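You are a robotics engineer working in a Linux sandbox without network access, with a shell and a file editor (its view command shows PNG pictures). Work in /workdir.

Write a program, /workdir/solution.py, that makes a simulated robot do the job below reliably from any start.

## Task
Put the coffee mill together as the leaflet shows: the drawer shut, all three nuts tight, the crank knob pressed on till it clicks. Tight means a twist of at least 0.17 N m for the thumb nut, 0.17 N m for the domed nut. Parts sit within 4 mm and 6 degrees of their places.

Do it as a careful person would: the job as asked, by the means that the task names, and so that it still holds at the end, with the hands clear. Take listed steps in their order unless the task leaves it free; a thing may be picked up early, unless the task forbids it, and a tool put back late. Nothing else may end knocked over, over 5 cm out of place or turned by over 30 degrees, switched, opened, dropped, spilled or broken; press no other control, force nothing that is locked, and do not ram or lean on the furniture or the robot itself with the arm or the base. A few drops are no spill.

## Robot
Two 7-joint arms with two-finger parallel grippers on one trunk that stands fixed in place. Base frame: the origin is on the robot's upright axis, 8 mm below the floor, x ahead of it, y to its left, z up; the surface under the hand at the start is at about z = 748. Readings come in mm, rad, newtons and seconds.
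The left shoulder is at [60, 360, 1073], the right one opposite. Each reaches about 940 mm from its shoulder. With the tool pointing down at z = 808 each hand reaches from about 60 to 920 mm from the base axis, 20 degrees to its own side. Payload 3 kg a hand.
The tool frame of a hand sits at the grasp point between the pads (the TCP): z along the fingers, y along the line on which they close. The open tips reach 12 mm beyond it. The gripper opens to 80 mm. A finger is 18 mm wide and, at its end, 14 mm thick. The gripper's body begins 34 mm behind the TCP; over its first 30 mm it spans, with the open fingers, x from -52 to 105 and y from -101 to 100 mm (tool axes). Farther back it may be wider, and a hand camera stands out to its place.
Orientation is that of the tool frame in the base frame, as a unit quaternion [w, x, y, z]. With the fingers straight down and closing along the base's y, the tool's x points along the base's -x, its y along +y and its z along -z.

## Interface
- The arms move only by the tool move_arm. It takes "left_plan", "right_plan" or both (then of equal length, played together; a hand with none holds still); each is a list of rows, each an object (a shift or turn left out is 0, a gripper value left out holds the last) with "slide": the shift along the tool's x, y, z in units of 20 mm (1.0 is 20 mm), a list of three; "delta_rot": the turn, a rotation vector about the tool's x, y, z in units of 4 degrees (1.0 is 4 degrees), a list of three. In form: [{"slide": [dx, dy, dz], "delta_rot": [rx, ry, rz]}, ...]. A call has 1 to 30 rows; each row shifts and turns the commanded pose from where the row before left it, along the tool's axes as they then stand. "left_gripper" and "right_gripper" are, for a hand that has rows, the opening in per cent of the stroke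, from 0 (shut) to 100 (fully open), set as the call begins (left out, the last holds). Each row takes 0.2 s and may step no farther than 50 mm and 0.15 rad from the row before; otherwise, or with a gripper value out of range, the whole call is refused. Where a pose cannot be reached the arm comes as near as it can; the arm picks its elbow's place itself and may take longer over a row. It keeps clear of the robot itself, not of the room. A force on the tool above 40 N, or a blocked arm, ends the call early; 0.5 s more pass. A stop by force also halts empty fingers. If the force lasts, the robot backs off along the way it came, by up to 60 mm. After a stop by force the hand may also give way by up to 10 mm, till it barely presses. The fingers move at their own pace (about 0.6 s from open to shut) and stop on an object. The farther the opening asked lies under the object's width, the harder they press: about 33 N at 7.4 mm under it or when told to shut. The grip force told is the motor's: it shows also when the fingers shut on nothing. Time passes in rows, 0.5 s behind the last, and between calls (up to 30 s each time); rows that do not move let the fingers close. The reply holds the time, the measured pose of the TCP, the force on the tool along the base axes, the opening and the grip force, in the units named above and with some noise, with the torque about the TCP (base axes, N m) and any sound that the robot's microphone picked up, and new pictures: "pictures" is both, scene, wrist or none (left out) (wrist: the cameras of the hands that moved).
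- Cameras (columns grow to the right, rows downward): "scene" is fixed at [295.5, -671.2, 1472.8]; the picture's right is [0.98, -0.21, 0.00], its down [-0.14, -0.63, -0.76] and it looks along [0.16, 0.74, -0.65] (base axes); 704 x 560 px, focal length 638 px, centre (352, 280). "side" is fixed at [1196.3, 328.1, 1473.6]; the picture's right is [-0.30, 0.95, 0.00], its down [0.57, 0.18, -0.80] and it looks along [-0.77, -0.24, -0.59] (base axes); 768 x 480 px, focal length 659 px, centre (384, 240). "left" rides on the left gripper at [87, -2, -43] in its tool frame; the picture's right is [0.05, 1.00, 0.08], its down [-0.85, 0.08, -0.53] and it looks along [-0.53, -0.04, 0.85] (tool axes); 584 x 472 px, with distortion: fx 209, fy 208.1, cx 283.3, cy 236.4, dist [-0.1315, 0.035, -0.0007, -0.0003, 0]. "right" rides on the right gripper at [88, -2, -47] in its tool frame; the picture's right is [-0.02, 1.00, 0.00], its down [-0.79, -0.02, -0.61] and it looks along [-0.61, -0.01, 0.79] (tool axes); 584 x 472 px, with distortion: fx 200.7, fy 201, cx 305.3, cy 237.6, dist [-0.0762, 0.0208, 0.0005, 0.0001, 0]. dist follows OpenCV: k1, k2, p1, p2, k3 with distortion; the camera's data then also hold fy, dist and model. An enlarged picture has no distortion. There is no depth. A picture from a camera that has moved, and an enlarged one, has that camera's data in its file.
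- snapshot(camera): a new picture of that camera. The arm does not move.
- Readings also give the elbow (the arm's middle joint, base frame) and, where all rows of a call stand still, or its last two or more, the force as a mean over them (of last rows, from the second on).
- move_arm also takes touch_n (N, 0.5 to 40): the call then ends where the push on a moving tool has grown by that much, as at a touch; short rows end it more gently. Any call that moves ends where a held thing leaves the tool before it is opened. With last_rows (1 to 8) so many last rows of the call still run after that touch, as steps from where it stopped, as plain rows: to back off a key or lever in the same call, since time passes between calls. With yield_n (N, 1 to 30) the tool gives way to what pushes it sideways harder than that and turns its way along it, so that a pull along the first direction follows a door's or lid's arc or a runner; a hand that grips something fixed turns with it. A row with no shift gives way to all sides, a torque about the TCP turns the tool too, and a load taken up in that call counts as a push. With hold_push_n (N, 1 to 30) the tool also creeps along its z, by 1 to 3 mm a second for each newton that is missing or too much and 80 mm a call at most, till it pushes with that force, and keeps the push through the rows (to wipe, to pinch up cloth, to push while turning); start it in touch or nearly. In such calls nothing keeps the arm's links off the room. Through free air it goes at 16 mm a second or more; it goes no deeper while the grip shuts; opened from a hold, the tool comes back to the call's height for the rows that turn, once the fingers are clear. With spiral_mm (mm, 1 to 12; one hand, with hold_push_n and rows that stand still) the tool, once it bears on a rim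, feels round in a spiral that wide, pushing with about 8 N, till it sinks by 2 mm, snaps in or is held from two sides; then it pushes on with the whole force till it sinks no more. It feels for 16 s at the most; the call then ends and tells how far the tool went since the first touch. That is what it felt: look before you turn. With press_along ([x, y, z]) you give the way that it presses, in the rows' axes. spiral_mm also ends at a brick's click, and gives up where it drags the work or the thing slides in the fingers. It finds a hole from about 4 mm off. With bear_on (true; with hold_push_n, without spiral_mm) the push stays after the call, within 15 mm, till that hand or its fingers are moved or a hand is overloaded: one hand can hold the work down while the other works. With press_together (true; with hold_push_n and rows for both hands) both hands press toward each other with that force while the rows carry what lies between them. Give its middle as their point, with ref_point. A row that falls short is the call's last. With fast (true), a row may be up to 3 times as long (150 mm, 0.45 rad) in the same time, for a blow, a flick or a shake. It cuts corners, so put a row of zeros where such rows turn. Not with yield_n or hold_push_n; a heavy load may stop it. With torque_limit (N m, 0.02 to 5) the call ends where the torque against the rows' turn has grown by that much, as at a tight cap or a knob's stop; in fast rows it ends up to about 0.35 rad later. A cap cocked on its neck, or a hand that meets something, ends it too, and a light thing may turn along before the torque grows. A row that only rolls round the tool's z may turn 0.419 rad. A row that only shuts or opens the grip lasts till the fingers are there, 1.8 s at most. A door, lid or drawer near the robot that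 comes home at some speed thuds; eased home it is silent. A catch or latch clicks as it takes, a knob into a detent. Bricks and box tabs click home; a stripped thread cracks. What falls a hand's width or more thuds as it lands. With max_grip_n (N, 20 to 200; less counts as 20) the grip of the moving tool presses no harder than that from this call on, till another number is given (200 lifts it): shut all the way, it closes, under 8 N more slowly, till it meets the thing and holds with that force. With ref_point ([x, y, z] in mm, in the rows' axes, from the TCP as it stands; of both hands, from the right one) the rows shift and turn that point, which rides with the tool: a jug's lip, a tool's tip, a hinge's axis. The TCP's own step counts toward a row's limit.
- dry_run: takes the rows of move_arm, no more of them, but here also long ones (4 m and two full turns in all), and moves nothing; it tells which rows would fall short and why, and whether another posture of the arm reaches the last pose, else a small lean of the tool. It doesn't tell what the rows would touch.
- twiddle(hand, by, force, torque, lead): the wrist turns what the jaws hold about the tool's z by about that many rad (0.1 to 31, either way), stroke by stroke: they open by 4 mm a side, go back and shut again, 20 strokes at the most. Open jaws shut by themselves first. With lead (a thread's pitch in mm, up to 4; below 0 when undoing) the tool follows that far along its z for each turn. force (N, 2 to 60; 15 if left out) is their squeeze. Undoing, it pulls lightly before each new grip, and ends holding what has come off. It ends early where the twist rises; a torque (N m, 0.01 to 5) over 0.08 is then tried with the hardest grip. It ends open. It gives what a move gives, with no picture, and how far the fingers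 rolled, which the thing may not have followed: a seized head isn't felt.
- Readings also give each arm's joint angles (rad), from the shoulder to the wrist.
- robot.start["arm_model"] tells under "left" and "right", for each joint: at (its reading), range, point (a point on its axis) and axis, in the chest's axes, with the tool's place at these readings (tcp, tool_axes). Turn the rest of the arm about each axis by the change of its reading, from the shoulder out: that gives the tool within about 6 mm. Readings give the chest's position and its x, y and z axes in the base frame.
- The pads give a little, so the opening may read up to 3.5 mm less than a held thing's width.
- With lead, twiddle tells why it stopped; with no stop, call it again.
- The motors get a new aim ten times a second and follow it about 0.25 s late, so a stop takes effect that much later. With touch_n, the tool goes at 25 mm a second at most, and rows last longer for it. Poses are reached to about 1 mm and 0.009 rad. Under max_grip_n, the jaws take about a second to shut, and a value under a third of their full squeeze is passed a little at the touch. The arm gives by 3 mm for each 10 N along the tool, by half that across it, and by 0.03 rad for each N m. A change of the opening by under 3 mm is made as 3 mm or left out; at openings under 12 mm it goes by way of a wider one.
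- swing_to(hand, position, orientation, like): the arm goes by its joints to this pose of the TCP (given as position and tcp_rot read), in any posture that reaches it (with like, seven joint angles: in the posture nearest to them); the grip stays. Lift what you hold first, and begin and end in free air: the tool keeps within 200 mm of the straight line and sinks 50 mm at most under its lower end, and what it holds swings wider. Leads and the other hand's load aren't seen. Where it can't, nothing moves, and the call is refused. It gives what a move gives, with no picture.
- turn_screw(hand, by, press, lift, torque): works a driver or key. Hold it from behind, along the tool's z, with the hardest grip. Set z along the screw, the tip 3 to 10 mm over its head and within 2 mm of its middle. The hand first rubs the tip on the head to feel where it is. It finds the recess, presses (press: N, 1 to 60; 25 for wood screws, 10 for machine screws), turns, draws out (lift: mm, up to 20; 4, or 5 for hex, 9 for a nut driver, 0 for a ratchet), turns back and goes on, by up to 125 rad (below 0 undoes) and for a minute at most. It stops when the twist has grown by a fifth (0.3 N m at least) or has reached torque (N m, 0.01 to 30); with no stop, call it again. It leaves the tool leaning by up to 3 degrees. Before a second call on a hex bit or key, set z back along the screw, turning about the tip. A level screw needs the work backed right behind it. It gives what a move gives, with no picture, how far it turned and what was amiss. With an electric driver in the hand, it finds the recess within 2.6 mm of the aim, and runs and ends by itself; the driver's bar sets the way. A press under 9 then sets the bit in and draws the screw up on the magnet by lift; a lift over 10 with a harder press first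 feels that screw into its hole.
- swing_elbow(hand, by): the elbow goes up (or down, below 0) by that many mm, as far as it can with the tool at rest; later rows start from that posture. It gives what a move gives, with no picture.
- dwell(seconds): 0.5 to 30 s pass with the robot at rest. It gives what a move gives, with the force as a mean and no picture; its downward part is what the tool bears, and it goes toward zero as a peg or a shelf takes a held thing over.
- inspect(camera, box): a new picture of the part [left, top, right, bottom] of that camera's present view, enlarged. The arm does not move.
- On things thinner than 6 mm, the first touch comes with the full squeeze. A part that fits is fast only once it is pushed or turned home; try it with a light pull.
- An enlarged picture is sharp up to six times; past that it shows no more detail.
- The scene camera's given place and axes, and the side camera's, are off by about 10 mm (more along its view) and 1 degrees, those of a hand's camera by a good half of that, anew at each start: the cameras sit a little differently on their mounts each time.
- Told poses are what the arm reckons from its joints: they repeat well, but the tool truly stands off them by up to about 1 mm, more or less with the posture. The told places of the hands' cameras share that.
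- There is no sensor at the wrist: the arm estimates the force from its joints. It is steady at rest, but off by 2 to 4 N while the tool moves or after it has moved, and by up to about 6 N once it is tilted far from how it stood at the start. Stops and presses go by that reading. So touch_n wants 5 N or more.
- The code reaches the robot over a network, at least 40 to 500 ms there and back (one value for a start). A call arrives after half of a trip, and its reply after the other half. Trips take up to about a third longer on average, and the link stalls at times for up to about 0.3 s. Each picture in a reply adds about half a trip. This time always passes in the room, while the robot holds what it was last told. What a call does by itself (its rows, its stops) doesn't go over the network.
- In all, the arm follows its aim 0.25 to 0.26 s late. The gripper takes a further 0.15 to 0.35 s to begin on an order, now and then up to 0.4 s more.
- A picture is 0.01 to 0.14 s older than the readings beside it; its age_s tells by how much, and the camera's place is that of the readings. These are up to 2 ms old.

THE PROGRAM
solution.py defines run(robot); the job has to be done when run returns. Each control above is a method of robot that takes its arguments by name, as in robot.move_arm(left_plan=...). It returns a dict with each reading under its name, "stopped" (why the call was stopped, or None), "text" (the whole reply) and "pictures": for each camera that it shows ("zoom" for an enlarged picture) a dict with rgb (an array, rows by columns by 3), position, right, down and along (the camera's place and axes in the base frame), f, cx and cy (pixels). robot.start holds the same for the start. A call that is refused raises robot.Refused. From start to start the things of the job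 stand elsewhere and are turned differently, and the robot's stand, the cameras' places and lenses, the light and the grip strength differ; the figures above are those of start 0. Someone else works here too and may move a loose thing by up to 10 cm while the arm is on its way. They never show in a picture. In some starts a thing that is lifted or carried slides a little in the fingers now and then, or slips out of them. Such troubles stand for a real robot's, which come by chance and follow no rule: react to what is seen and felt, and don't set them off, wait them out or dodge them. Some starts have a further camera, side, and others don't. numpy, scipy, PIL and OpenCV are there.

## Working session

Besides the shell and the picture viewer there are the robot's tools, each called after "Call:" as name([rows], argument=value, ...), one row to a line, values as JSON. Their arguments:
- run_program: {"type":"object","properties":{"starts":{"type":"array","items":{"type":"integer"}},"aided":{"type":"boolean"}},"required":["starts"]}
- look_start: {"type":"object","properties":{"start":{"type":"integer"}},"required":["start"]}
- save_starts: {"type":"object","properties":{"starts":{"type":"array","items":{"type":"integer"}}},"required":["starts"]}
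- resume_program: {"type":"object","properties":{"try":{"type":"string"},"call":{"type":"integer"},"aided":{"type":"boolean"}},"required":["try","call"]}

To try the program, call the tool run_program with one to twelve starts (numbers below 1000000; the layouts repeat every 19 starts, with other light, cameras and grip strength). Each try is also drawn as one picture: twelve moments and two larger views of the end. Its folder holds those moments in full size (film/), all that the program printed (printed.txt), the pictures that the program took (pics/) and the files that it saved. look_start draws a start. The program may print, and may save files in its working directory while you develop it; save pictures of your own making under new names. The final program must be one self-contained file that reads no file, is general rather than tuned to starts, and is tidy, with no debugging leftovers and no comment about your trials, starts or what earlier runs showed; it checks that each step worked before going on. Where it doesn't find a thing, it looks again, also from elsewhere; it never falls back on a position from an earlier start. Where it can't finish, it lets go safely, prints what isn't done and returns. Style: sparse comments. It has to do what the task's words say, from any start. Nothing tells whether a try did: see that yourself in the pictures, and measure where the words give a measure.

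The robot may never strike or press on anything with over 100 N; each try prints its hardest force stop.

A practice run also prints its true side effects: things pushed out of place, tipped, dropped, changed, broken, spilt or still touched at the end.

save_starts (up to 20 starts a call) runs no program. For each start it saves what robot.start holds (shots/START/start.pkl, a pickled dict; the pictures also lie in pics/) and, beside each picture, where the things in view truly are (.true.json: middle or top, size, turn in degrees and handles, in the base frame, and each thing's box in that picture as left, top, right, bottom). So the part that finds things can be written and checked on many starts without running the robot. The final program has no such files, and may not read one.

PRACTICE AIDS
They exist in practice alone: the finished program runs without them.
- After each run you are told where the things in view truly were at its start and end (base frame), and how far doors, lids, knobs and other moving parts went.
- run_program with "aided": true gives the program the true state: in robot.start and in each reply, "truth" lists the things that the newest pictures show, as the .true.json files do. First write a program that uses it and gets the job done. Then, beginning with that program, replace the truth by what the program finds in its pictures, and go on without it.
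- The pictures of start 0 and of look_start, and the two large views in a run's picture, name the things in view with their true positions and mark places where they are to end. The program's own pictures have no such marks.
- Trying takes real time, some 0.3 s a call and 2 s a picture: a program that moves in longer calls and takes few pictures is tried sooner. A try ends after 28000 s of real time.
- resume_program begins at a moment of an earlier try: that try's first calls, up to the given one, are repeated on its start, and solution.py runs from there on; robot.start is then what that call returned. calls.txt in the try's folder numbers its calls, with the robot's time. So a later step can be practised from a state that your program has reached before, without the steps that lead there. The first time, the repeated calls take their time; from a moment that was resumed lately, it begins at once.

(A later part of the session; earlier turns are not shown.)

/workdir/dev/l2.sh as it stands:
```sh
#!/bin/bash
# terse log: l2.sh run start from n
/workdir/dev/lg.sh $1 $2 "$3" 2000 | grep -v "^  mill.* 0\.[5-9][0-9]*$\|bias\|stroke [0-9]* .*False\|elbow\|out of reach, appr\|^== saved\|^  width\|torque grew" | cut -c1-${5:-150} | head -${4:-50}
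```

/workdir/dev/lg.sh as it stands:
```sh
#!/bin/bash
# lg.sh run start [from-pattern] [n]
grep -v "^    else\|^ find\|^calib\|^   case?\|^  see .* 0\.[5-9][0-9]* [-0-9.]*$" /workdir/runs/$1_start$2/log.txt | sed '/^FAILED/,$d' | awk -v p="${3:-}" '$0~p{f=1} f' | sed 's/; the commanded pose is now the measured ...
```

```bash
cd /workdir && grep -v "^   >" runs/041_start42/log.txt | cut -c1-110 | sed -n '/^at/,$p' | awk '/^      /{printf " |%s", $0; next} {printf "\n%s", $0}' | sed 's/  */ /g'; echo; dev/l2.sh 039 46 "^take knob" 300 130 | grep -v TROUBLE | awk '/peck/{n++; if (n%4!=1) next} {print}' | head -50
```

```text
at 25.587571613860405
# 0 1 edge 22.29 [ 1.2 -1.4 1.5] | 1 22.3 F 6.9 | 2 22.3 F 6.2 | 3 22.3 F 6.4 | 4 22.3 F 5.9 | 5 22.3 F 6.2 | 6 22.4 F 7.1 | 7 22.7 F 5.7 | 8 22.4 F 4.6 | 9 22.5 F 5.1 | 10 22.7 F 4.1 | 11 22.7 F 6.6
# 0 -1 edge 22.48 [-0.6 -0.5 1.1] | 1 22.4 F 5.3 | 2 22.4 F 5.6 | 3 22.4 F 5.9 | 4 22.5 F 5.9 | 5 22.4 F 5.4 | 6 22.3 F 5.7 | 7 22.6 F 7.2 | 8 22.8 F 5.6 | 9 22.8 F 5.0 | 10 23.1 F 6.1 | 11 23.1 F 4.5
# 1 1 edge 22.29 [0.9 0.4 1.7] | 1 22.2 F 4.5 | 2 22.2 F 3.4 | 3 22.1 F 6.3 | 4 22.3 F 4.4 | 5 22.2 F 6.1 | 6 21.7 F 4.9 | 7 21.6 F 4.5 | 8 21.5 F 4.8 | 9 21.5 F 3.3 | 10 21.4 F 4.1 | 11 21.3 F 5.5
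# -1 -1 edge 22.48 [ 2.2 -0.4 3.8] | 1 22.5 F 5.1 | 2 22.4 F 7.8 | 3 22.4 F 7.1 | 4 22.7 F 7.5 | 5 22.7 F 7.3 | 6 22.7 F 6.0 | 7 22.9 F 7.8 | 8 22.9 F 7.5 | 9 23.0 F 7.3 | 10 23.1 F 5.8 | 11 23.2 F 5.4
# -1 1 edge 22.49 [-0.6 -2.3 1.4] | 1 22.6 F 5.1 | 2 22.6 F 7.9 | 3 22.3 F 7.0 | 4 22.4 F 7.3 | 5 22.4 F 7.9 | 6 22.6 F 8.9 | 7 22.6 F 8.1 | 8 22.7 F 7.6 | 9 22.7 F 8.8 | 10 22.7 F 7.5 | 11 22.7 F 8.5
# 1 -1 edge 22.38 [-0.2 -0.3 1. ] | 1 22.5 F 4.6 | 2 22.5 F 4.5 | 3 22.4 F 4.6 | 4 22.5 F 4.8 | 5 22.5 F 5.8 | 6 22.5 F 7.3 | 7 22.6 F 4.7 | 8 22.7 F 7.1 | 9 22.8 F 5.9 | 10 21.5 F 3.9 | 11 21.4 F 2.7
# 2 1 edge 22.19 [-0.1 0.6 1. ] | 1 22.5 F 4.4 | 2 22.5 F 4.9 | 3 22.2 F 3.6 | 4 22.2 F 4.0 | 5 22.4 F 4.6 | 6 22.3 F 5.6 | 7 22.3 F 5.6 | 8 22.3 F 6.0 | 9 21.4 F 7.5 | 10 21.4 F 6.2 | 11 21.3 F 5.9
# -2 -1 edge 22.38 [-0.8 1.4 2.5] | 1 22.3 F 6.8 | 2 22.3 F 5.4 | 3 22.4 F 7.1 | 4 22.6 F 5.5 | 5 22.4 F 6.8 | 6 22.4 F 4.9 | 7 22.8 F 5.9 | 8 22.9 F 5.4 | 9 23.0 F 6.8 | 10 22.8 F 5.2 | 11 23.2 F 4.7
 inhand [-0.01 -0.32 -0.08] yaw 0.1 tilt 0.0 0.7 21.6 vs grip [-0.4 0.19 -0.87] yaw -0.1 tilt 0.5
 mill [ 0.45 -0.01 -0.19] yaw -0.3 tilt 0.0 0.69
take knob right 5.8 lean 37 open 14 t=1676 n=861
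  inhand [ 0.4  0.01 -0.1 ] yaw -0.0 tilt 0.1 0.7 29.3 vs grip [-0.59 -0.39  0.65] yaw 0.0 tilt 0.0
  mill [ 0.89 -0.28  0.43] yaw -0.4 tilt 0.0 0.47
  inhand [ 0.84 -0.1  0.65] yaw 0.1 tilt 0.1 0.68 29.3 vs grip [-1.61 -0.45  0.7 ] yaw -0.1 tilt 0.1
  down to 16.41 [ 0.11 -0.66] [-0.4 -2.3  1.5] t=1713 n=884
  peck 0.01 [0.  0.15] [-0.09  0.3 ] 0.0 [ 0.  -0.9  6.6]
  peck 0.4 [-0.29 -0.6 ] [-0.56 -0.27] -0.0 [-0.4 -1.8  5.9]
  peck 0.41 [-1.  -0.24] [-1.19  0.31] 0.0 [-0.6 -1.7  6.9]
  peck 0.71 [-0.15 -1.02] [-0.34 -0.38] -0.0 [-0.6 -1.2  5.6]
the knob did not go in; trying again
  inhand [ 0.04 -0.02 -0.02] yaw 0.7 tilt 1.8 0.69 29.3 vs grip [-0.88 -0.16  0.19] yaw -1.0 tilt 1.8
  mill [ 1.32  0.63 -0.35] yaw 0.3 tilt 0.0 0.42
  inhand [ 0.24 -0.39  0.16] yaw 0.1 tilt 0.1 0.68 29.3 vs grip [-1.14 -0.51  0.21] yaw -1.1 tilt 1.8
  down to 15.42 [ 0.14 -0.6 ] [-1.1 -0.4  1.2] t=1766 n=915
  peck -0.52 [0.  0.15] [ 0.37 -0.47] 0.0 [ 0.6 -2.7  9.3]
  peck -0.22 [-0.81  0.33] [-0.79 -0.61] -0.0 [ 1.3 -2.5  7.3]
  peck -0.72 [0.86 0.27] [0.5  0.47] 0.0 [-2.  -1.7 10.1]
  peck -0.63 [ 0.92 -0.36] [ 1.18 -0.1 ] -0.0 [ 0.8 -1.3 10.2]
the knob did not go in; trying again
  inhand [ 0.28 -0.41 -0.27] yaw 1.5 tilt 1.8 0.68 29.1 vs grip [-0.65 -0.26  0.23] yaw -3.1 tilt 2.9
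  mill [0.4  1.15 0.36] yaw 1.5 tilt 0.0 0.37
  inhand [ 0.72 -0.06  0.83] yaw 0.5 tilt 0.7 0.67 29.1 vs grip [-1.47 -0.06 -0.14] yaw -3.7 tilt 3.5
  down to 0.6 [-0.5  -0.93] [-0.3 -0.2  2.9] t=1821 n=946
  mill [-0.52 -1.01 -0.28] yaw -1.4 tilt 0.0 0.48
  over knob [ 87.59  5.79 183.51] yaw 89.4 tilt 0.6 [0.65, 0.65, 0.65, 0.36, 0.22, 0.17] T: d[ 0.32 -0.41  0.99] yaw -96 tilt 0
 mounted knob [0.4  4.24 0.61] t=1826 n=952
the knob is not in its place; trying again
take knob left 1.5 lean 1 open 14 t=1832 n=954
  inhand [-0.18 -0.06  0.54] yaw -0.1 tilt 1.5 0.66 29.0 vs grip [-0.2  0.08 -1.25] yaw 0.2 tilt 1.5
  mill [-0.34  0.24 -0.15] yaw 0.1 tilt 0.0 0.28
the mill is not where it was; trying again
  inhand [-0.35 -0.35 -0.14] yaw 0.2 tilt 0.2 0.67 29.0 vs grip [ 0.05 -0.3  -1.11] yaw 0.1 tilt 1.3
  mill [-0.09  0.26 -0.04] yaw 0.3 tilt 0.0 0.28
the mill is not where it was; trying again
  inhand [0.4  0.55 0.7 ] yaw -0.0 tilt 0.3 0.69 29.0 vs grip [-0.51  0.23 -1.82] yaw 0.1 tilt 1.0
  mill [-1.19  0.7  -0.04] yaw 0.7 tilt 0.0 0.31
the mill is not where it was; trying again
  inhand [-0.4  0.19 -0.49] yaw -0.0 tilt 0.4 0.66 29.0 vs grip [ 0.07  0.4  -1.32] yaw 0.1 tilt 1.3
  mill [-0.32  0.  -0.41] yaw 0.0 tilt 0.0 0.27
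the mill is not where it was; trying again
  inhand [-0.05 -0.04  0.1 ] yaw 0.2 tilt 0.0 0.66 29.0 vs grip [ 0.13  0.37 -1.42] yaw -0.1 tilt 1.4
  mill [-0.27  0.09 -0.12] yaw -0.1 tilt 0.0 0.3
the mill is not where it was; trying again
```

```bash
cd /workdir && wc -l src/*.py && cat dev/config.py && cat src/h_fit.py
```

```text
   157 src/a_geom.py
   301 src/b_vision.py
   174 src/c_parts.py
   280 src/d_arm.py
   210 src/e_bench.py
   377 src/e_survey.py
   309 src/f_hands.py
   151 src/g_site.py
   413 src/h_fit.py
    80 src/i_job.py
  2452 total
UPTO=14
MOST=6
EXEC=1
DRAW=False
RES='039_start42/state_395'


# ---------------------------------------------------------------- fitting the parts

PITCH, TIGHT, NUT_GRIP, BACKLASH = 1.0, 0.24, 30, 5.0


def likeliest(aims, landings):
    """Where to try next for a hole that has been missed so far; it is less sure along the camera's view."""
    grid = np.mgrid[-3:3.01:0.15, -2.1:2.11:0.15].transpose(1, 2, 0)
    chance = (1 + ((grid / [1.3, 0.9]) ** 2).sum(-1)) ** -2.5
    for points, weight in ((aims, 0.25), (landings, 0.75)):
        for point in points:
            chance *= 1 - weight * np.exp(-(norm(grid - point, axis=-1) / 0.42) ** 4)
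    return grid.reshape(-1, 2)[cv2.GaussianBlur(chance, (0, 0), 2).argmax()]


def ramp(a, b, step):
    """Angles from a to b that begin gently."""
    done = np.cumsum(np.minimum(step / 3 * np.arange(1, 99), step))
    return [*(a + np.sign(b - a) * done[done < abs(b - a)]), b]


class Fitter(Planner):
    def look_past_load(self, arm, points):
        view = arm.look(points)
        view.blockers += [(arm.load.mesh, arm.T @ arm.hold)] if arm.load else []
        return view

    def look_at_mill(self, arm):
        points = np.vstack([t.cloud()[::20] for t in self.mill()])
        return self.look_past_load(arm, points[points[:, 2] > self.table + (90 if self.part('ring').seated else 0)])

    def spin(self, degrees):
        """Turns the model of the spindle and of all that turns with it."""
        axis = self.part('spindle').T
        for thing in self.mill():
            if thing.kind in ('spindle', 'setting ring', 'crank', 'domed nut', 'knob'):
                thing.T = axis @ turn(EZ, degrees) @ inv(axis) @ thing.T

    def sight_host(self, host, views):
        if host.kind == 'crank':
            host.T = self.refit(host, views, [0.5, 0.5, 0.2, 0, 0, 3], 3)[0]
            return
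        lean = 0.3 if self.part('bridge').seated else 1.0
        fits = [self.refit(host, views, [0, 0, 0.2, lean, lean, 6], 2, host.T @ turn(EZ, yaw)) for yaw in (0, -15, 15, -30, 30, 45)]
        host.T = clearly_better(best_fit(fits), fits[0])[0]
        print('  host', ps(inv(self.case.T) @ host.T), apply(inv(self.case.T) @ host.T, [0, 0, 140]), [(round(yaw_of(T)), round(float(q), 2)) for T, q in fits], true('spindle'))  #DEV

    def way_in(self, fitting, way):
        """The part's pose when it has that far still to go, on whatever it is threaded onto."""
        T = self.case.T @ short_of(fitting._replace(seat=self.sized(fitting.seat)), way)
        host = fitting.host and self.part(fitting.host).T
        if fitting.kind == 'lid':
            T = T @ shift(y=np.interp(way, [0, 5.5, 12], [0, -1, 3]))  # past the bridge, then inside the hopper's rim
        elif fitting.host == 'crank':
            T[:2, 3] = apply(host, np.array([CRANK_PIN_X, 0, 20]) * self.scale)[:2]
        elif fitting.host and (fitting.kind != 'bridge' or way > 20.3 * self.scale):
            T[:2, 3] = apply(host, [0, 0, T[2, 3] - host[2, 3]])[:2]
        return T @ turn(EZ, wrap(yaw_of(host) - yaw_of(T), 90)) if fitting.kind in ('setting ring', 'crank') else T

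    def halts(self, fitting):
        """Where the part may come to rest on its way in; a drawer that is half out droops."""
        ledge = self.on_case(shift(0, -CASE_LEDGE, CASE_FLOOR))
        return [ledge @ turn(EX, 4 * (fitting.kind == 'drawer' and way > 50)) @ inv(ledge) @ self.way_in(fitting, way)
                for way in np.arange(0, fitting.depth, 4)]

    def line_up(self, arm, fitting, path):
        """Brings the load before its place, and looks how the two stand."""
        depth = fitting.depth * self.scale
        aside = 26 * (fitting.kind in ('bridge', 'crank'))
        before = (lambda: shift(z=4) @ path(depth + 17)) if fitting.kind == 'drawer' else (lambda: path(depth + 10))
        height = max(50, self.table + 190 - before()[2, 3])
        self.travel(arm, arm.drawn_in(shift(z=height) @ before() @ inv(arm.hold) @ shift(y=aside)))
        self.check_hold(arm)
        views = [self.look_at_mill(arm)]
        self.sight_mill(views, 4)
        size = 50 if fitting.kind in ('drawer', 'ring', 'spindle', 'hopper', 'lid') else 18
        near = apply(path(0.0), block(-size, size, -size, size, -5, min(depth, 50) + 5).V)
        views.append(self.look_past_load(arm, near))
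        arm.move(before() @ inv(arm.hold) @ shift(y=aside), 12)
        views.append(self.look_past_load(arm, near))
        self.sight_mill(views)
        if fitting.host:
            self.sight_host(self.part(fitting.host), views[1:])
        self.check_hold(arm)

    def lower(self, arm, fitting, path):
        """Lowers the load along its path, feeling round where it meets an edge; tells how far it has still to go."""
        across = np.array([unit(np.cross(EZ, arm.T[:3, 1])), unit(arm.T[:3, 1] * [1, 1, 0])])
        depth, offset, twist = fitting.depth * self.scale, np.zeros(2), 0.0

        def tool(way):
            return pose(offset @ across) @ path(way) @ turn(EZ, twist) @ inv(arm.hold)

        def left():
            return (arm.T @ arm.hold - path(0.0))[2, 3]

        def aside():
            return across @ (arm.T @ arm.hold - path(left()))[:3, 3]

        arm.go(between(arm.aim, tool(depth + 8), 8) + between(tool(depth + 8), tool(depth + 2.5), 2))
        arm.home_in(tool(depth + 2.5), point=arm.hold[:3, 3], tries=2)
        for _ in range(5):
            arm.follow([tool(way) for way in np.arange(left() - 1, fitting.release - 4, -1.5)], touch_n=7)
            edge, aims, landings, drift = left(), [offset], [aside()], np.zeros(2)
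            print('  down to', round(edge, 2), aside(), arm.force, now())  #DEV
            if edge < fitting.release + fitting.slack:
                break
            for peck in range({'lid': 3, 'bridge': 24}.get(fitting.kind, 16 if edge > depth - 4 else 7)):
                aims.append(likeliest(aims, landings))
                offset, twist = aims[-1] - drift, fitting.play * (0, 1, -1, 2, -2)[peck % 5]
                lifted = shift(z=tool(edge + 3)[2, 3] - arm.aim[2, 3]) @ arm.aim
                arm.go([lifted, *between(lifted, tool(edge + 3), 8), *(tool(edge + way) for way in (3, 1.5, 0, -1.5, -3))], rest=0)
                landings.append(aside())
                drift += (aside() - aims[-1]) / (peck + 3)
                print('    peck', round(edge - left(), 2), offset, aside(), twist, arm.force)  #DEV
                if left() < edge - 1.6:
                    break
            else:
                break
        return left()

    def tip_in(self, arm, fitting, path):
        """Dips one side of the ring into its hole, brings it up to the wall and lowers the other; tells the way left."""
        depth, cloud = fitting.depth * self.scale, self.cloud(arm.load)

        def tool(side, deep, aside, tilt):
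            T = path(depth - deep)
            return pose(T[:3, 3] + aside * side) @ turn(np.cross(EZ, side), tilt) @ pose(R=T) @ inv(arm.hold)

        back = unit(np.cross(arm.T[:3, 1], EZ))
        side = max(back, -back, key=lambda side: min(self.room(arm, tool(side, 2, 1, 7), arm.width, cloud), 3))
        course = [tool(side, *at) for at in ((-5, -1.5, 7), (-0.6, -1.5, 7), (0.3, 1.8, 7), (4, 1.8, 4), (7, 0.5, 0),
                                             (depth + 3, 0.3, 0))]
        arm.go(between(arm.aim, course[0], 3, 0.03))
        arm.home_in(course[0], point=arm.hold[:3, 3], tries=2)
        for _ in range(3):
            rest = [T for A, B in zip(course, course[1:]) for T in between(A, B, 1.2, 0.02)]
            arm.follow([T for T in rest if (T @ arm.hold)[2, 3] < (arm.T @ arm.hold)[2, 3] + 0.3], touch_n=10)
            left = (arm.T @ arm.hold - path(0.0))[2, 3]
            print('  down to', round(left, 2), side @ back, inv(arm.T)[:3, :3] @ (arm.T @ arm.hold - path(left))[:3, 3], arm.force, now())  #DEV
            if left < fitting.slack:
                break
        return left

    def slide_in(self, arm, fitting, path):
        """Enters the drawer by one corner, squares it and slides it in; tells how far it has still to go."""
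        depth, side = fitting.depth * self.scale, np.sign(arm.grip.G[0, 3])
        corner = shift(side * DRAWER_HALF * self.scale, depth)

        def tool(deep, aside, z, askew=0.0):
            lean = turn(EZ, 7 * side * askew) @ turn(EY, 1.5 * side * askew) @ turn(EX, -1 - askew)
            return path(depth - deep) @ corner @ shift(side * aside, 0, z) @ lean @ inv(corner) @ inv(arm.hold)

        def deep():
            return depth + (inv(path(0.0)) @ arm.T @ arm.hold)[1, 3]

        for aside, z in ((1.2, -1.0), (3.0, -2.0), (0.0, 0.0)):
            course = [tool(-3.5, aside - 4, 4, 1), tool(-3.5, aside - 4, z, 1), tool(5, aside - 4, z, 1),
                      tool(6, aside, z, 1), tool(8, aside, z), tool(14, aside / 2, z / 2)]
            arm.go(between(arm.aim, course[0], 3, 0.03))
            arm.home_in(course[0], point=(arm.hold @ corner)[:3, 3], tries=2)
            arm.follow([T for A, B in zip(course, course[1:]) for T in between(A, B, 1.5, 0.015)], touch_n=10)
            self.sight_mill([self.look_at_mill(arm)], 1.5, [shift(y=y) for y in (0, 4, 8, 12)], 5)
            print('  drawer in', round(deep(), 1), arm.force)  #DEV
            if deep() > 9:
                arm.touch(tool(depth - fitting.release * self.scale, 0, 0), 10, 3)
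                return depth - deep()
            arm.move(tool(-7, 0, 0), 3)
            arm.move(tool(-12, 0, 4), 3)
            self.check_hold(arm)
        return depth

    def look_over(self, arm, thing, *starts):
        """Looks at a part from where the hand is and from higher up; tells whether it is near one of the poses."""
        views = [arm.look(thing.corners(20))]
        arm.move(arm.drawn_in(shift(z=55) @ arm.aim), 14)
        views += [arm.look(thing.corners(20)), self.look_at_mill(arm)]
        starts = [inv(self.case.T) @ T for T in (thing.T, *starts)]
        for view in views:
            view.blockers.append(thing.solid)
        self.sight_mill(views, 3)
        for view in views:
            view.blockers.pop()
        prior = [1.5, 1.5, 0.3, 0.2, 0.2, 1] if thing.kind == 'drawer' else [1.5, 1.5, 3, 2, 2, 4]
        fits = [self.refit(thing, views[:2], prior, 3, self.case.T @ T) for T in starts]
        thing.T, quality = best_fit(fits)
        print('  over', thing.kind, ps(inv(self.case.T) @ thing.T), [round(float(q), 2) for _, q in fits], true(thing.kind, self, thing))  #DEV
        return quality > MILL_FIT

    def off_seat(self, thing, fitting):
        """How far the part is short of its seat, how far beside its way there, and how much it leans."""
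        off = inv(self.way_in(fitting, 0.0)) @ thing.T
        way = (short_of(fitting, 1.0) - fitting.seat)[:3, 3]
        return off[:3, 3] @ way, norm(np.cross(off[:3, 3], way)), angle(off[:3, 2], EZ)

    def in_place(self, thing, fitting):
        short, beside, lean = self.off_seat(thing, fitting)
        loose_fit = fitting.slack > 3
        return (-3 < short < fitting.slack + 0.5 and beside < (8 if fitting.kind == 'drawer' else 3)
                and lean < (12 if loose_fit else 5.5) and all(arm.load is not thing for arm in self.arms))

    def put_on(self, thing, fitting):
        hold = self.fetch(thing, fitting)
        arm, way_round = hold.arm, pose(R=inv(self.on_case(fitting.seat)) @ hold.T)

        def path(way):
            return self.way_in(fitting, way) @ way_round

        self.line_up(arm, fitting, path)
        thing.guesses = [inv(self.case.T) @ T @ way_round for T in self.halts(fitting)]
        left = {'drawer': self.slide_in, 'ring': self.tip_in}.get(fitting.kind, self.lower)(arm, fitting, path)
        if left > (4.0 if fitting.kind == 'lid' else fitting.depth * self.scale - 2.2):
            arm.go([path(left + way) @ inv(arm.hold) for way in range(3, 22, 3)])
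            raise Trouble(f'the {thing.kind} did not go in')
        self.let_go(arm, hold.opening)
        if not self.look_over(arm, thing, *self.case.T @ thing.guesses):
            raise Trouble(f'the {thing.kind} is not where it was let go', thing)
        print(' mounted', thing.kind, np.array(self.off_seat(thing, fitting)), now())  #DEV

    def mount(self, fitting):
        thing = self.next_part(fitting)
        if not self.in_place(thing, fitting):
            if fitting.kind == 'drawer' and not self.roomy:
                self.make_room()
            self.put_on(thing, fitting)
        if not self.in_place(thing, fitting):
            raise Trouble(f'the {thing.kind} is not in its place')
        if fitting.slack < 3 and fitting.kind not in ('spindle', 'crank'):
            self.level(thing)
        thing.seated = True
        return thing

    def level(self, thing):
        seat = self.on_case(next(f.seat for f in LEAFLET if f.kind == thing.kind))
        thing.T = shift(*thing.T[:2, 3], seat[2, 3]) @ turn(EZ, yaw_of(thing.T))

    def slide_home(self, arm, drawer, fitting):
        """Lifts the drawer level by its knob, so that it passes under the bar in the case, and slides it home."""
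        knob, hold, site = self.sized(pose(DRAWER_KNOB)), inv(arm.T) @ drawer.T, self.case.T

        def tool(way):
            lift = np.interp(way, [0, 40], [1, 3])
            return self.way_in(fitting, way) @ knob @ shift(z=lift) @ turn(EX, -lift / 2) @ inv(knob) @ inv(hold)

        way = self.off_seat(drawer, fitting)[0]
        arm.go(between(arm.aim, tool(way + 2), 1.5, 0.02))
        if way > 46:
            stopped = arm.touch(tool(42), 10, 2)
            self.sight_mill([self.look_at_mill(arm)], 1.5, [shift(y=y) for y in (0, 4, 8, 12)], 5)
            if stopped or self.case.T is not site:
                return
        arm.touch(tool(-3.5), 12, 2)
        print('  pushed', ps(inv(tool(0)) @ arm.T), arm.force)  #DEV

    def shut(self, drawer, fitting):
        drawer.seated, width = False, WAISTS['drawer'][0][3] * self.scale
        arms = self.pushers(self.case.T, self.cloud(drawer, self.case), 1)
        if not arms:
            raise Trouble('there is no room to push the drawer')
        arm = arms[0]
        self.travel(arm, shift(z=38) @ self.on_case(short_of(fitting, 66) @ AT_DRAWER_KNOB), width + 12)
        views = [self.look_at_mill(arm), arm.look(apply(self.case.T, block(-50, 50, -170, -50, 0, 60).V))]
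        self.sight_mill(views[:1], 4)
        drawer.T, quality = best_fit(self.refit(drawer, views[1:], [1, 2, 2, 2, 0.3, 1.5], 3, T, T) for T in self.halts(fitting))
        print('  drawer at', ps(inv(self.case.T) @ drawer.T), round(quality, 2), true('drawer', self, drawer))  #DEV
        T = drawer.T @ self.sized(AT_DRAWER_KNOB)
        if quality < MILL_FIT or not arm.follow(between(arm.aim, shift(z=22) @ T, 5) + between(shift(z=22) @ T, T, 3), touch_n=10):
            raise Trouble('the hand did not get to the knob of the drawer', self.case)
        arm.home_in(T, tries=2)
        arm.fingers(0)
        print('  knob width', arm.width)  #DEV
        if abs(arm.width - width) < 3:
            self.slide_home(arm, drawer, fitting)
        arm.fingers(width + 9)
        arm.move(pose(35 * EZ - 15 * self.case.T[:3, 1]) @ arm.T, 6)
        if not self.look_over(arm, drawer, *self.halts(fitting)) or self.off_seat(drawer, fitting)[0] > 2.2:
            raise Trouble('the drawer is not shut')
        drawer.seated = True

    def come_over(self, arm, thing, yaw, opening):
        """Brings the hand over a part of the mill and finds just where it is."""
        top = apply(thing.T, [0, 0, thing.mesh.V[:, 2].max() + TIP])
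        self.travel(arm, tool_pose(top + 75 * EZ, yaw), 45)
        views = [self.look_at_mill(arm), arm.look(thing.corners(16))]
        self.sight_mill(views[:1], 4)
        top = apply(thing.T, [0, 0, thing.mesh.V[:, 2].max() + TIP])
        arm.move(tool_pose(top + 16 * EZ, yaw), 14)
        views.append(arm.look(thing.corners(16)))
        self.sight_mill(views)
        thing.T, quality = self.refit(thing, views[1:], [1, 1, 2, 1, 1, 0], 2)
        print('  come over', ps(inv(self.case.T) @ thing.T), round(quality, 2))  #DEV
        if quality < MILL_FIT:
            raise Trouble(f'the {thing.kind} is not where it was', self.case)
        arm.fingers(opening)

    def handiest(self, thing, lift):
        """The arm that stands most easily over a part."""
        p = thing.middle + lift * EZ
        return min(self.arms, key=lambda arm: arm.strain(tool_pose(p, arm.easy_yaw(p))) + arm.miss(pose(p))[0] / 500)

    def screw(self, arm, nut, fitting, first, last):
        """Runs the nut down in strokes between two yaws; tells whether it then stands the twist that makes it tight."""
        seat, height = self.way_in(fitting, 0.0)[:3, 3], max(self.off_seat(nut, fitting)[0], 0)
        grip = self.grips[nut.kind][0]

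        def tool(yaw):
            return tool_pose(seat + (max(height - 0.6, 0) + grip.G[2, 3]) * EZ, yaw)

        def stroke(end, step, **limit):
            arm.follow([arm.aim, *map(tool, ramp(first, end, step))], rest=0, grip=0, max_grip_n=NUT_GRIP, **limit)
            held, stopped, yaw = arm.width, arm.stopped, first + wrap(lean_and_yaw(arm.aim)[1] - first + 160) - 160
            print('   stroke', round(first - yaw), round(height, 1), arm.width, arm.force, arm.torque[2], bool(stopped))  #DEV
            if abs(held - grip.width) > 3.5 or stopped and 'torque' not in stopped:
                raise Trouble(f'the fingers lost the {nut.kind}')
            arm.go([arm.aim, *map(tool, ramp(yaw, first, 23.5))], rest=0, grip=grip.width + 7)
            return bool(stopped)

        if arm.touch(tool(first), 10, 3) and arm.miss(tool(first))[0] > 2:
            raise Trouble(f'the fingers met something by the {nut.kind}')
        arm.home_in(tool(first), tries=2)
        while height > -0.4:
            stroke(last, 23.5)
            height -= PITCH * (first - last) / 360
        for _ in range(int(900 / (first - last))):
            if all(stroke(first - 60, 6, torque_limit=TIGHT) for _ in range(2)):
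                stroke(first - 30, 6)
                return True
            stroke(last, 23.5)
        return False

    def tighten(self, nut, fitting):
        opening = self.grips[nut.kind][0].width + 7
        if nut.kind == 'thumb nut':
            arm, sweep = self.handiest(nut, 100), 130
            yaw = arm.easy_yaw(nut.middle)
        else:
            teams = list(self.teams(self.case.T, yaw_of(self.part('crank').T)))
            if not teams:
                raise Trouble('found no way to hold the crank')
            (_, arm, yaw), sweep = min(teams, key=lambda team: team[0]), 42
        self.come_over(arm, nut, yaw + sweep, opening)
        other = self.other(arm)
        if fitting.host:
            self.fly(other, shift(z=30) @ self.post(self.case.T, yaw, 80), 0)
            other.move(self.post(self.case.T, yaw, 30), 12)
            other.move(self.post(self.case.T, yaw), 6)
            print('  post', other.miss(self.post(self.case.T, yaw)), other.force)  #DEV
        try:
            tight = self.screw(arm, nut, fitting, yaw + sweep, yaw - sweep)
        finally:
            if fitting.host:
                other.move(self.post(self.case.T, yaw - 5, 30), 6)
                other.move(shift(z=30) @ self.post(self.case.T, yaw, 80), 12)
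                self.fly(other, self.berth(other, nut.middle))
                self.spin(yaw + 13 - yaw_of(self.part('crank').T))
                self.level(self.part('crank'))
        arm.move(shift(z=35) @ arm.aim, 8)
        before, nut.T = nut.T, self.way_in(fitting, 0.0)
        if not self.look_over(arm, nut, before, shift(z=3) @ nut.T) or self.off_seat(nut, fitting)[0] > 1.5 or not tight:
            raise Trouble(f'the {nut.kind} is not tight')

    def sight_crank(self, arm):
        crank, axis = self.part('crank'), self.part('spindle').T
        view = arm.look(apply(self.case.T, circle(100 * self.scale, 185 * self.scale)))
        prior = [0.4, 0.4, 0.3, 0, 0, 5]
        T, quality = self.refit(crank, [view], prior, 8)
        if quality < SURE_FIT:
            starts = (axis @ turn(EZ, yaw) @ inv(axis) @ crank.T for yaw in range(0, 360, 6))
            T, quality = best_fit(fit(crank.mesh, T, [view], prior, 5, [self.part('domed nut').solid]) for T in starts)
        self.spin(yaw_of(T) - yaw_of(crank.T))
        print('  crank', ps(inv(self.case.T) @ T), round(quality, 2), true('crank'), true('spindle'), true('setting ring'), true('case'))  #DEV

    def point_crank(self):
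        """Turns the crank, by the tight domed nut, the way that the leaflet shows."""
        nut, grip = self.part('domed nut'), self.grips['domed nut'][0]
        arm = self.handiest(nut, 110)
        for within in (1.0, 1.0, 1.2, 1.5, 1.8, 3.0):
            p, yaw = apply(nut.T, grip.G[:3, 3]), arm.easy_yaw(nut.middle)
            self.travel(arm, tool_pose(p + 105 * EZ, yaw), 45)
            self.sight_crank(arm)
            self.sight_mill([self.look_at_mill(arm)], 3)
            error = wrap(yaw_of(self.case.T) + BACKLASH / 5 - yaw_of(self.part('crank').T))
            if abs(error) < within:
                return
            self.come_over(arm, nut, yaw - error / 2, grip.width + 7)
            p = apply(nut.T, grip.G[:3, 3])
            arm.touch(tool_pose(p, yaw - error / 2), 10, 3)
            arm.go([arm.aim] + [tool_pose(p, yaw + error * k) for k in -np.cos(np.linspace(0, np.pi, int(abs(error) / 5) + 4)) / 2],
                   rest=3, grip=0, max_grip_n=NUT_GRIP)
            arm.fingers(grip.width + 7)
            self.spin(error)
            arm.move(shift(z=35) @ arm.aim, 8)
        raise Trouble('the crank does not point the way of the leaflet')

    def press(self, knob, fitting):
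        arm = self.handiest(knob, 100)
        yaw = arm.easy_yaw(knob.middle)
        self.come_over(arm, knob, yaw, 0)
        seat = self.way_in(fitting, 0.0)
        home = tool_pose(apply(seat, [0, 0, knob.mesh.V[:, 2].max() + TIP]), yaw)
        arm.home_in(shift(z=self.off_seat(knob, fitting)[0] + 4) @ home, tries=2)
        for force in (14, 22, 31):
            arm.touch(shift(z=-20) @ home, force)
            clicked = 'snap' in arm.text or 'click' in arm.text
            print('  pressed', force, (arm.T - home)[:3, 3], arm.force)  #DEV
            if clicked:
                break
        arm.move(shift(z=30) @ home, 6)
        before, knob.T = knob.T, seat
        if not self.look_over(arm, knob, before) or self.off_seat(knob, fitting)[0] > (2.5 if clicked else 1.0):
            raise Trouble('the knob has not clicked on')
```

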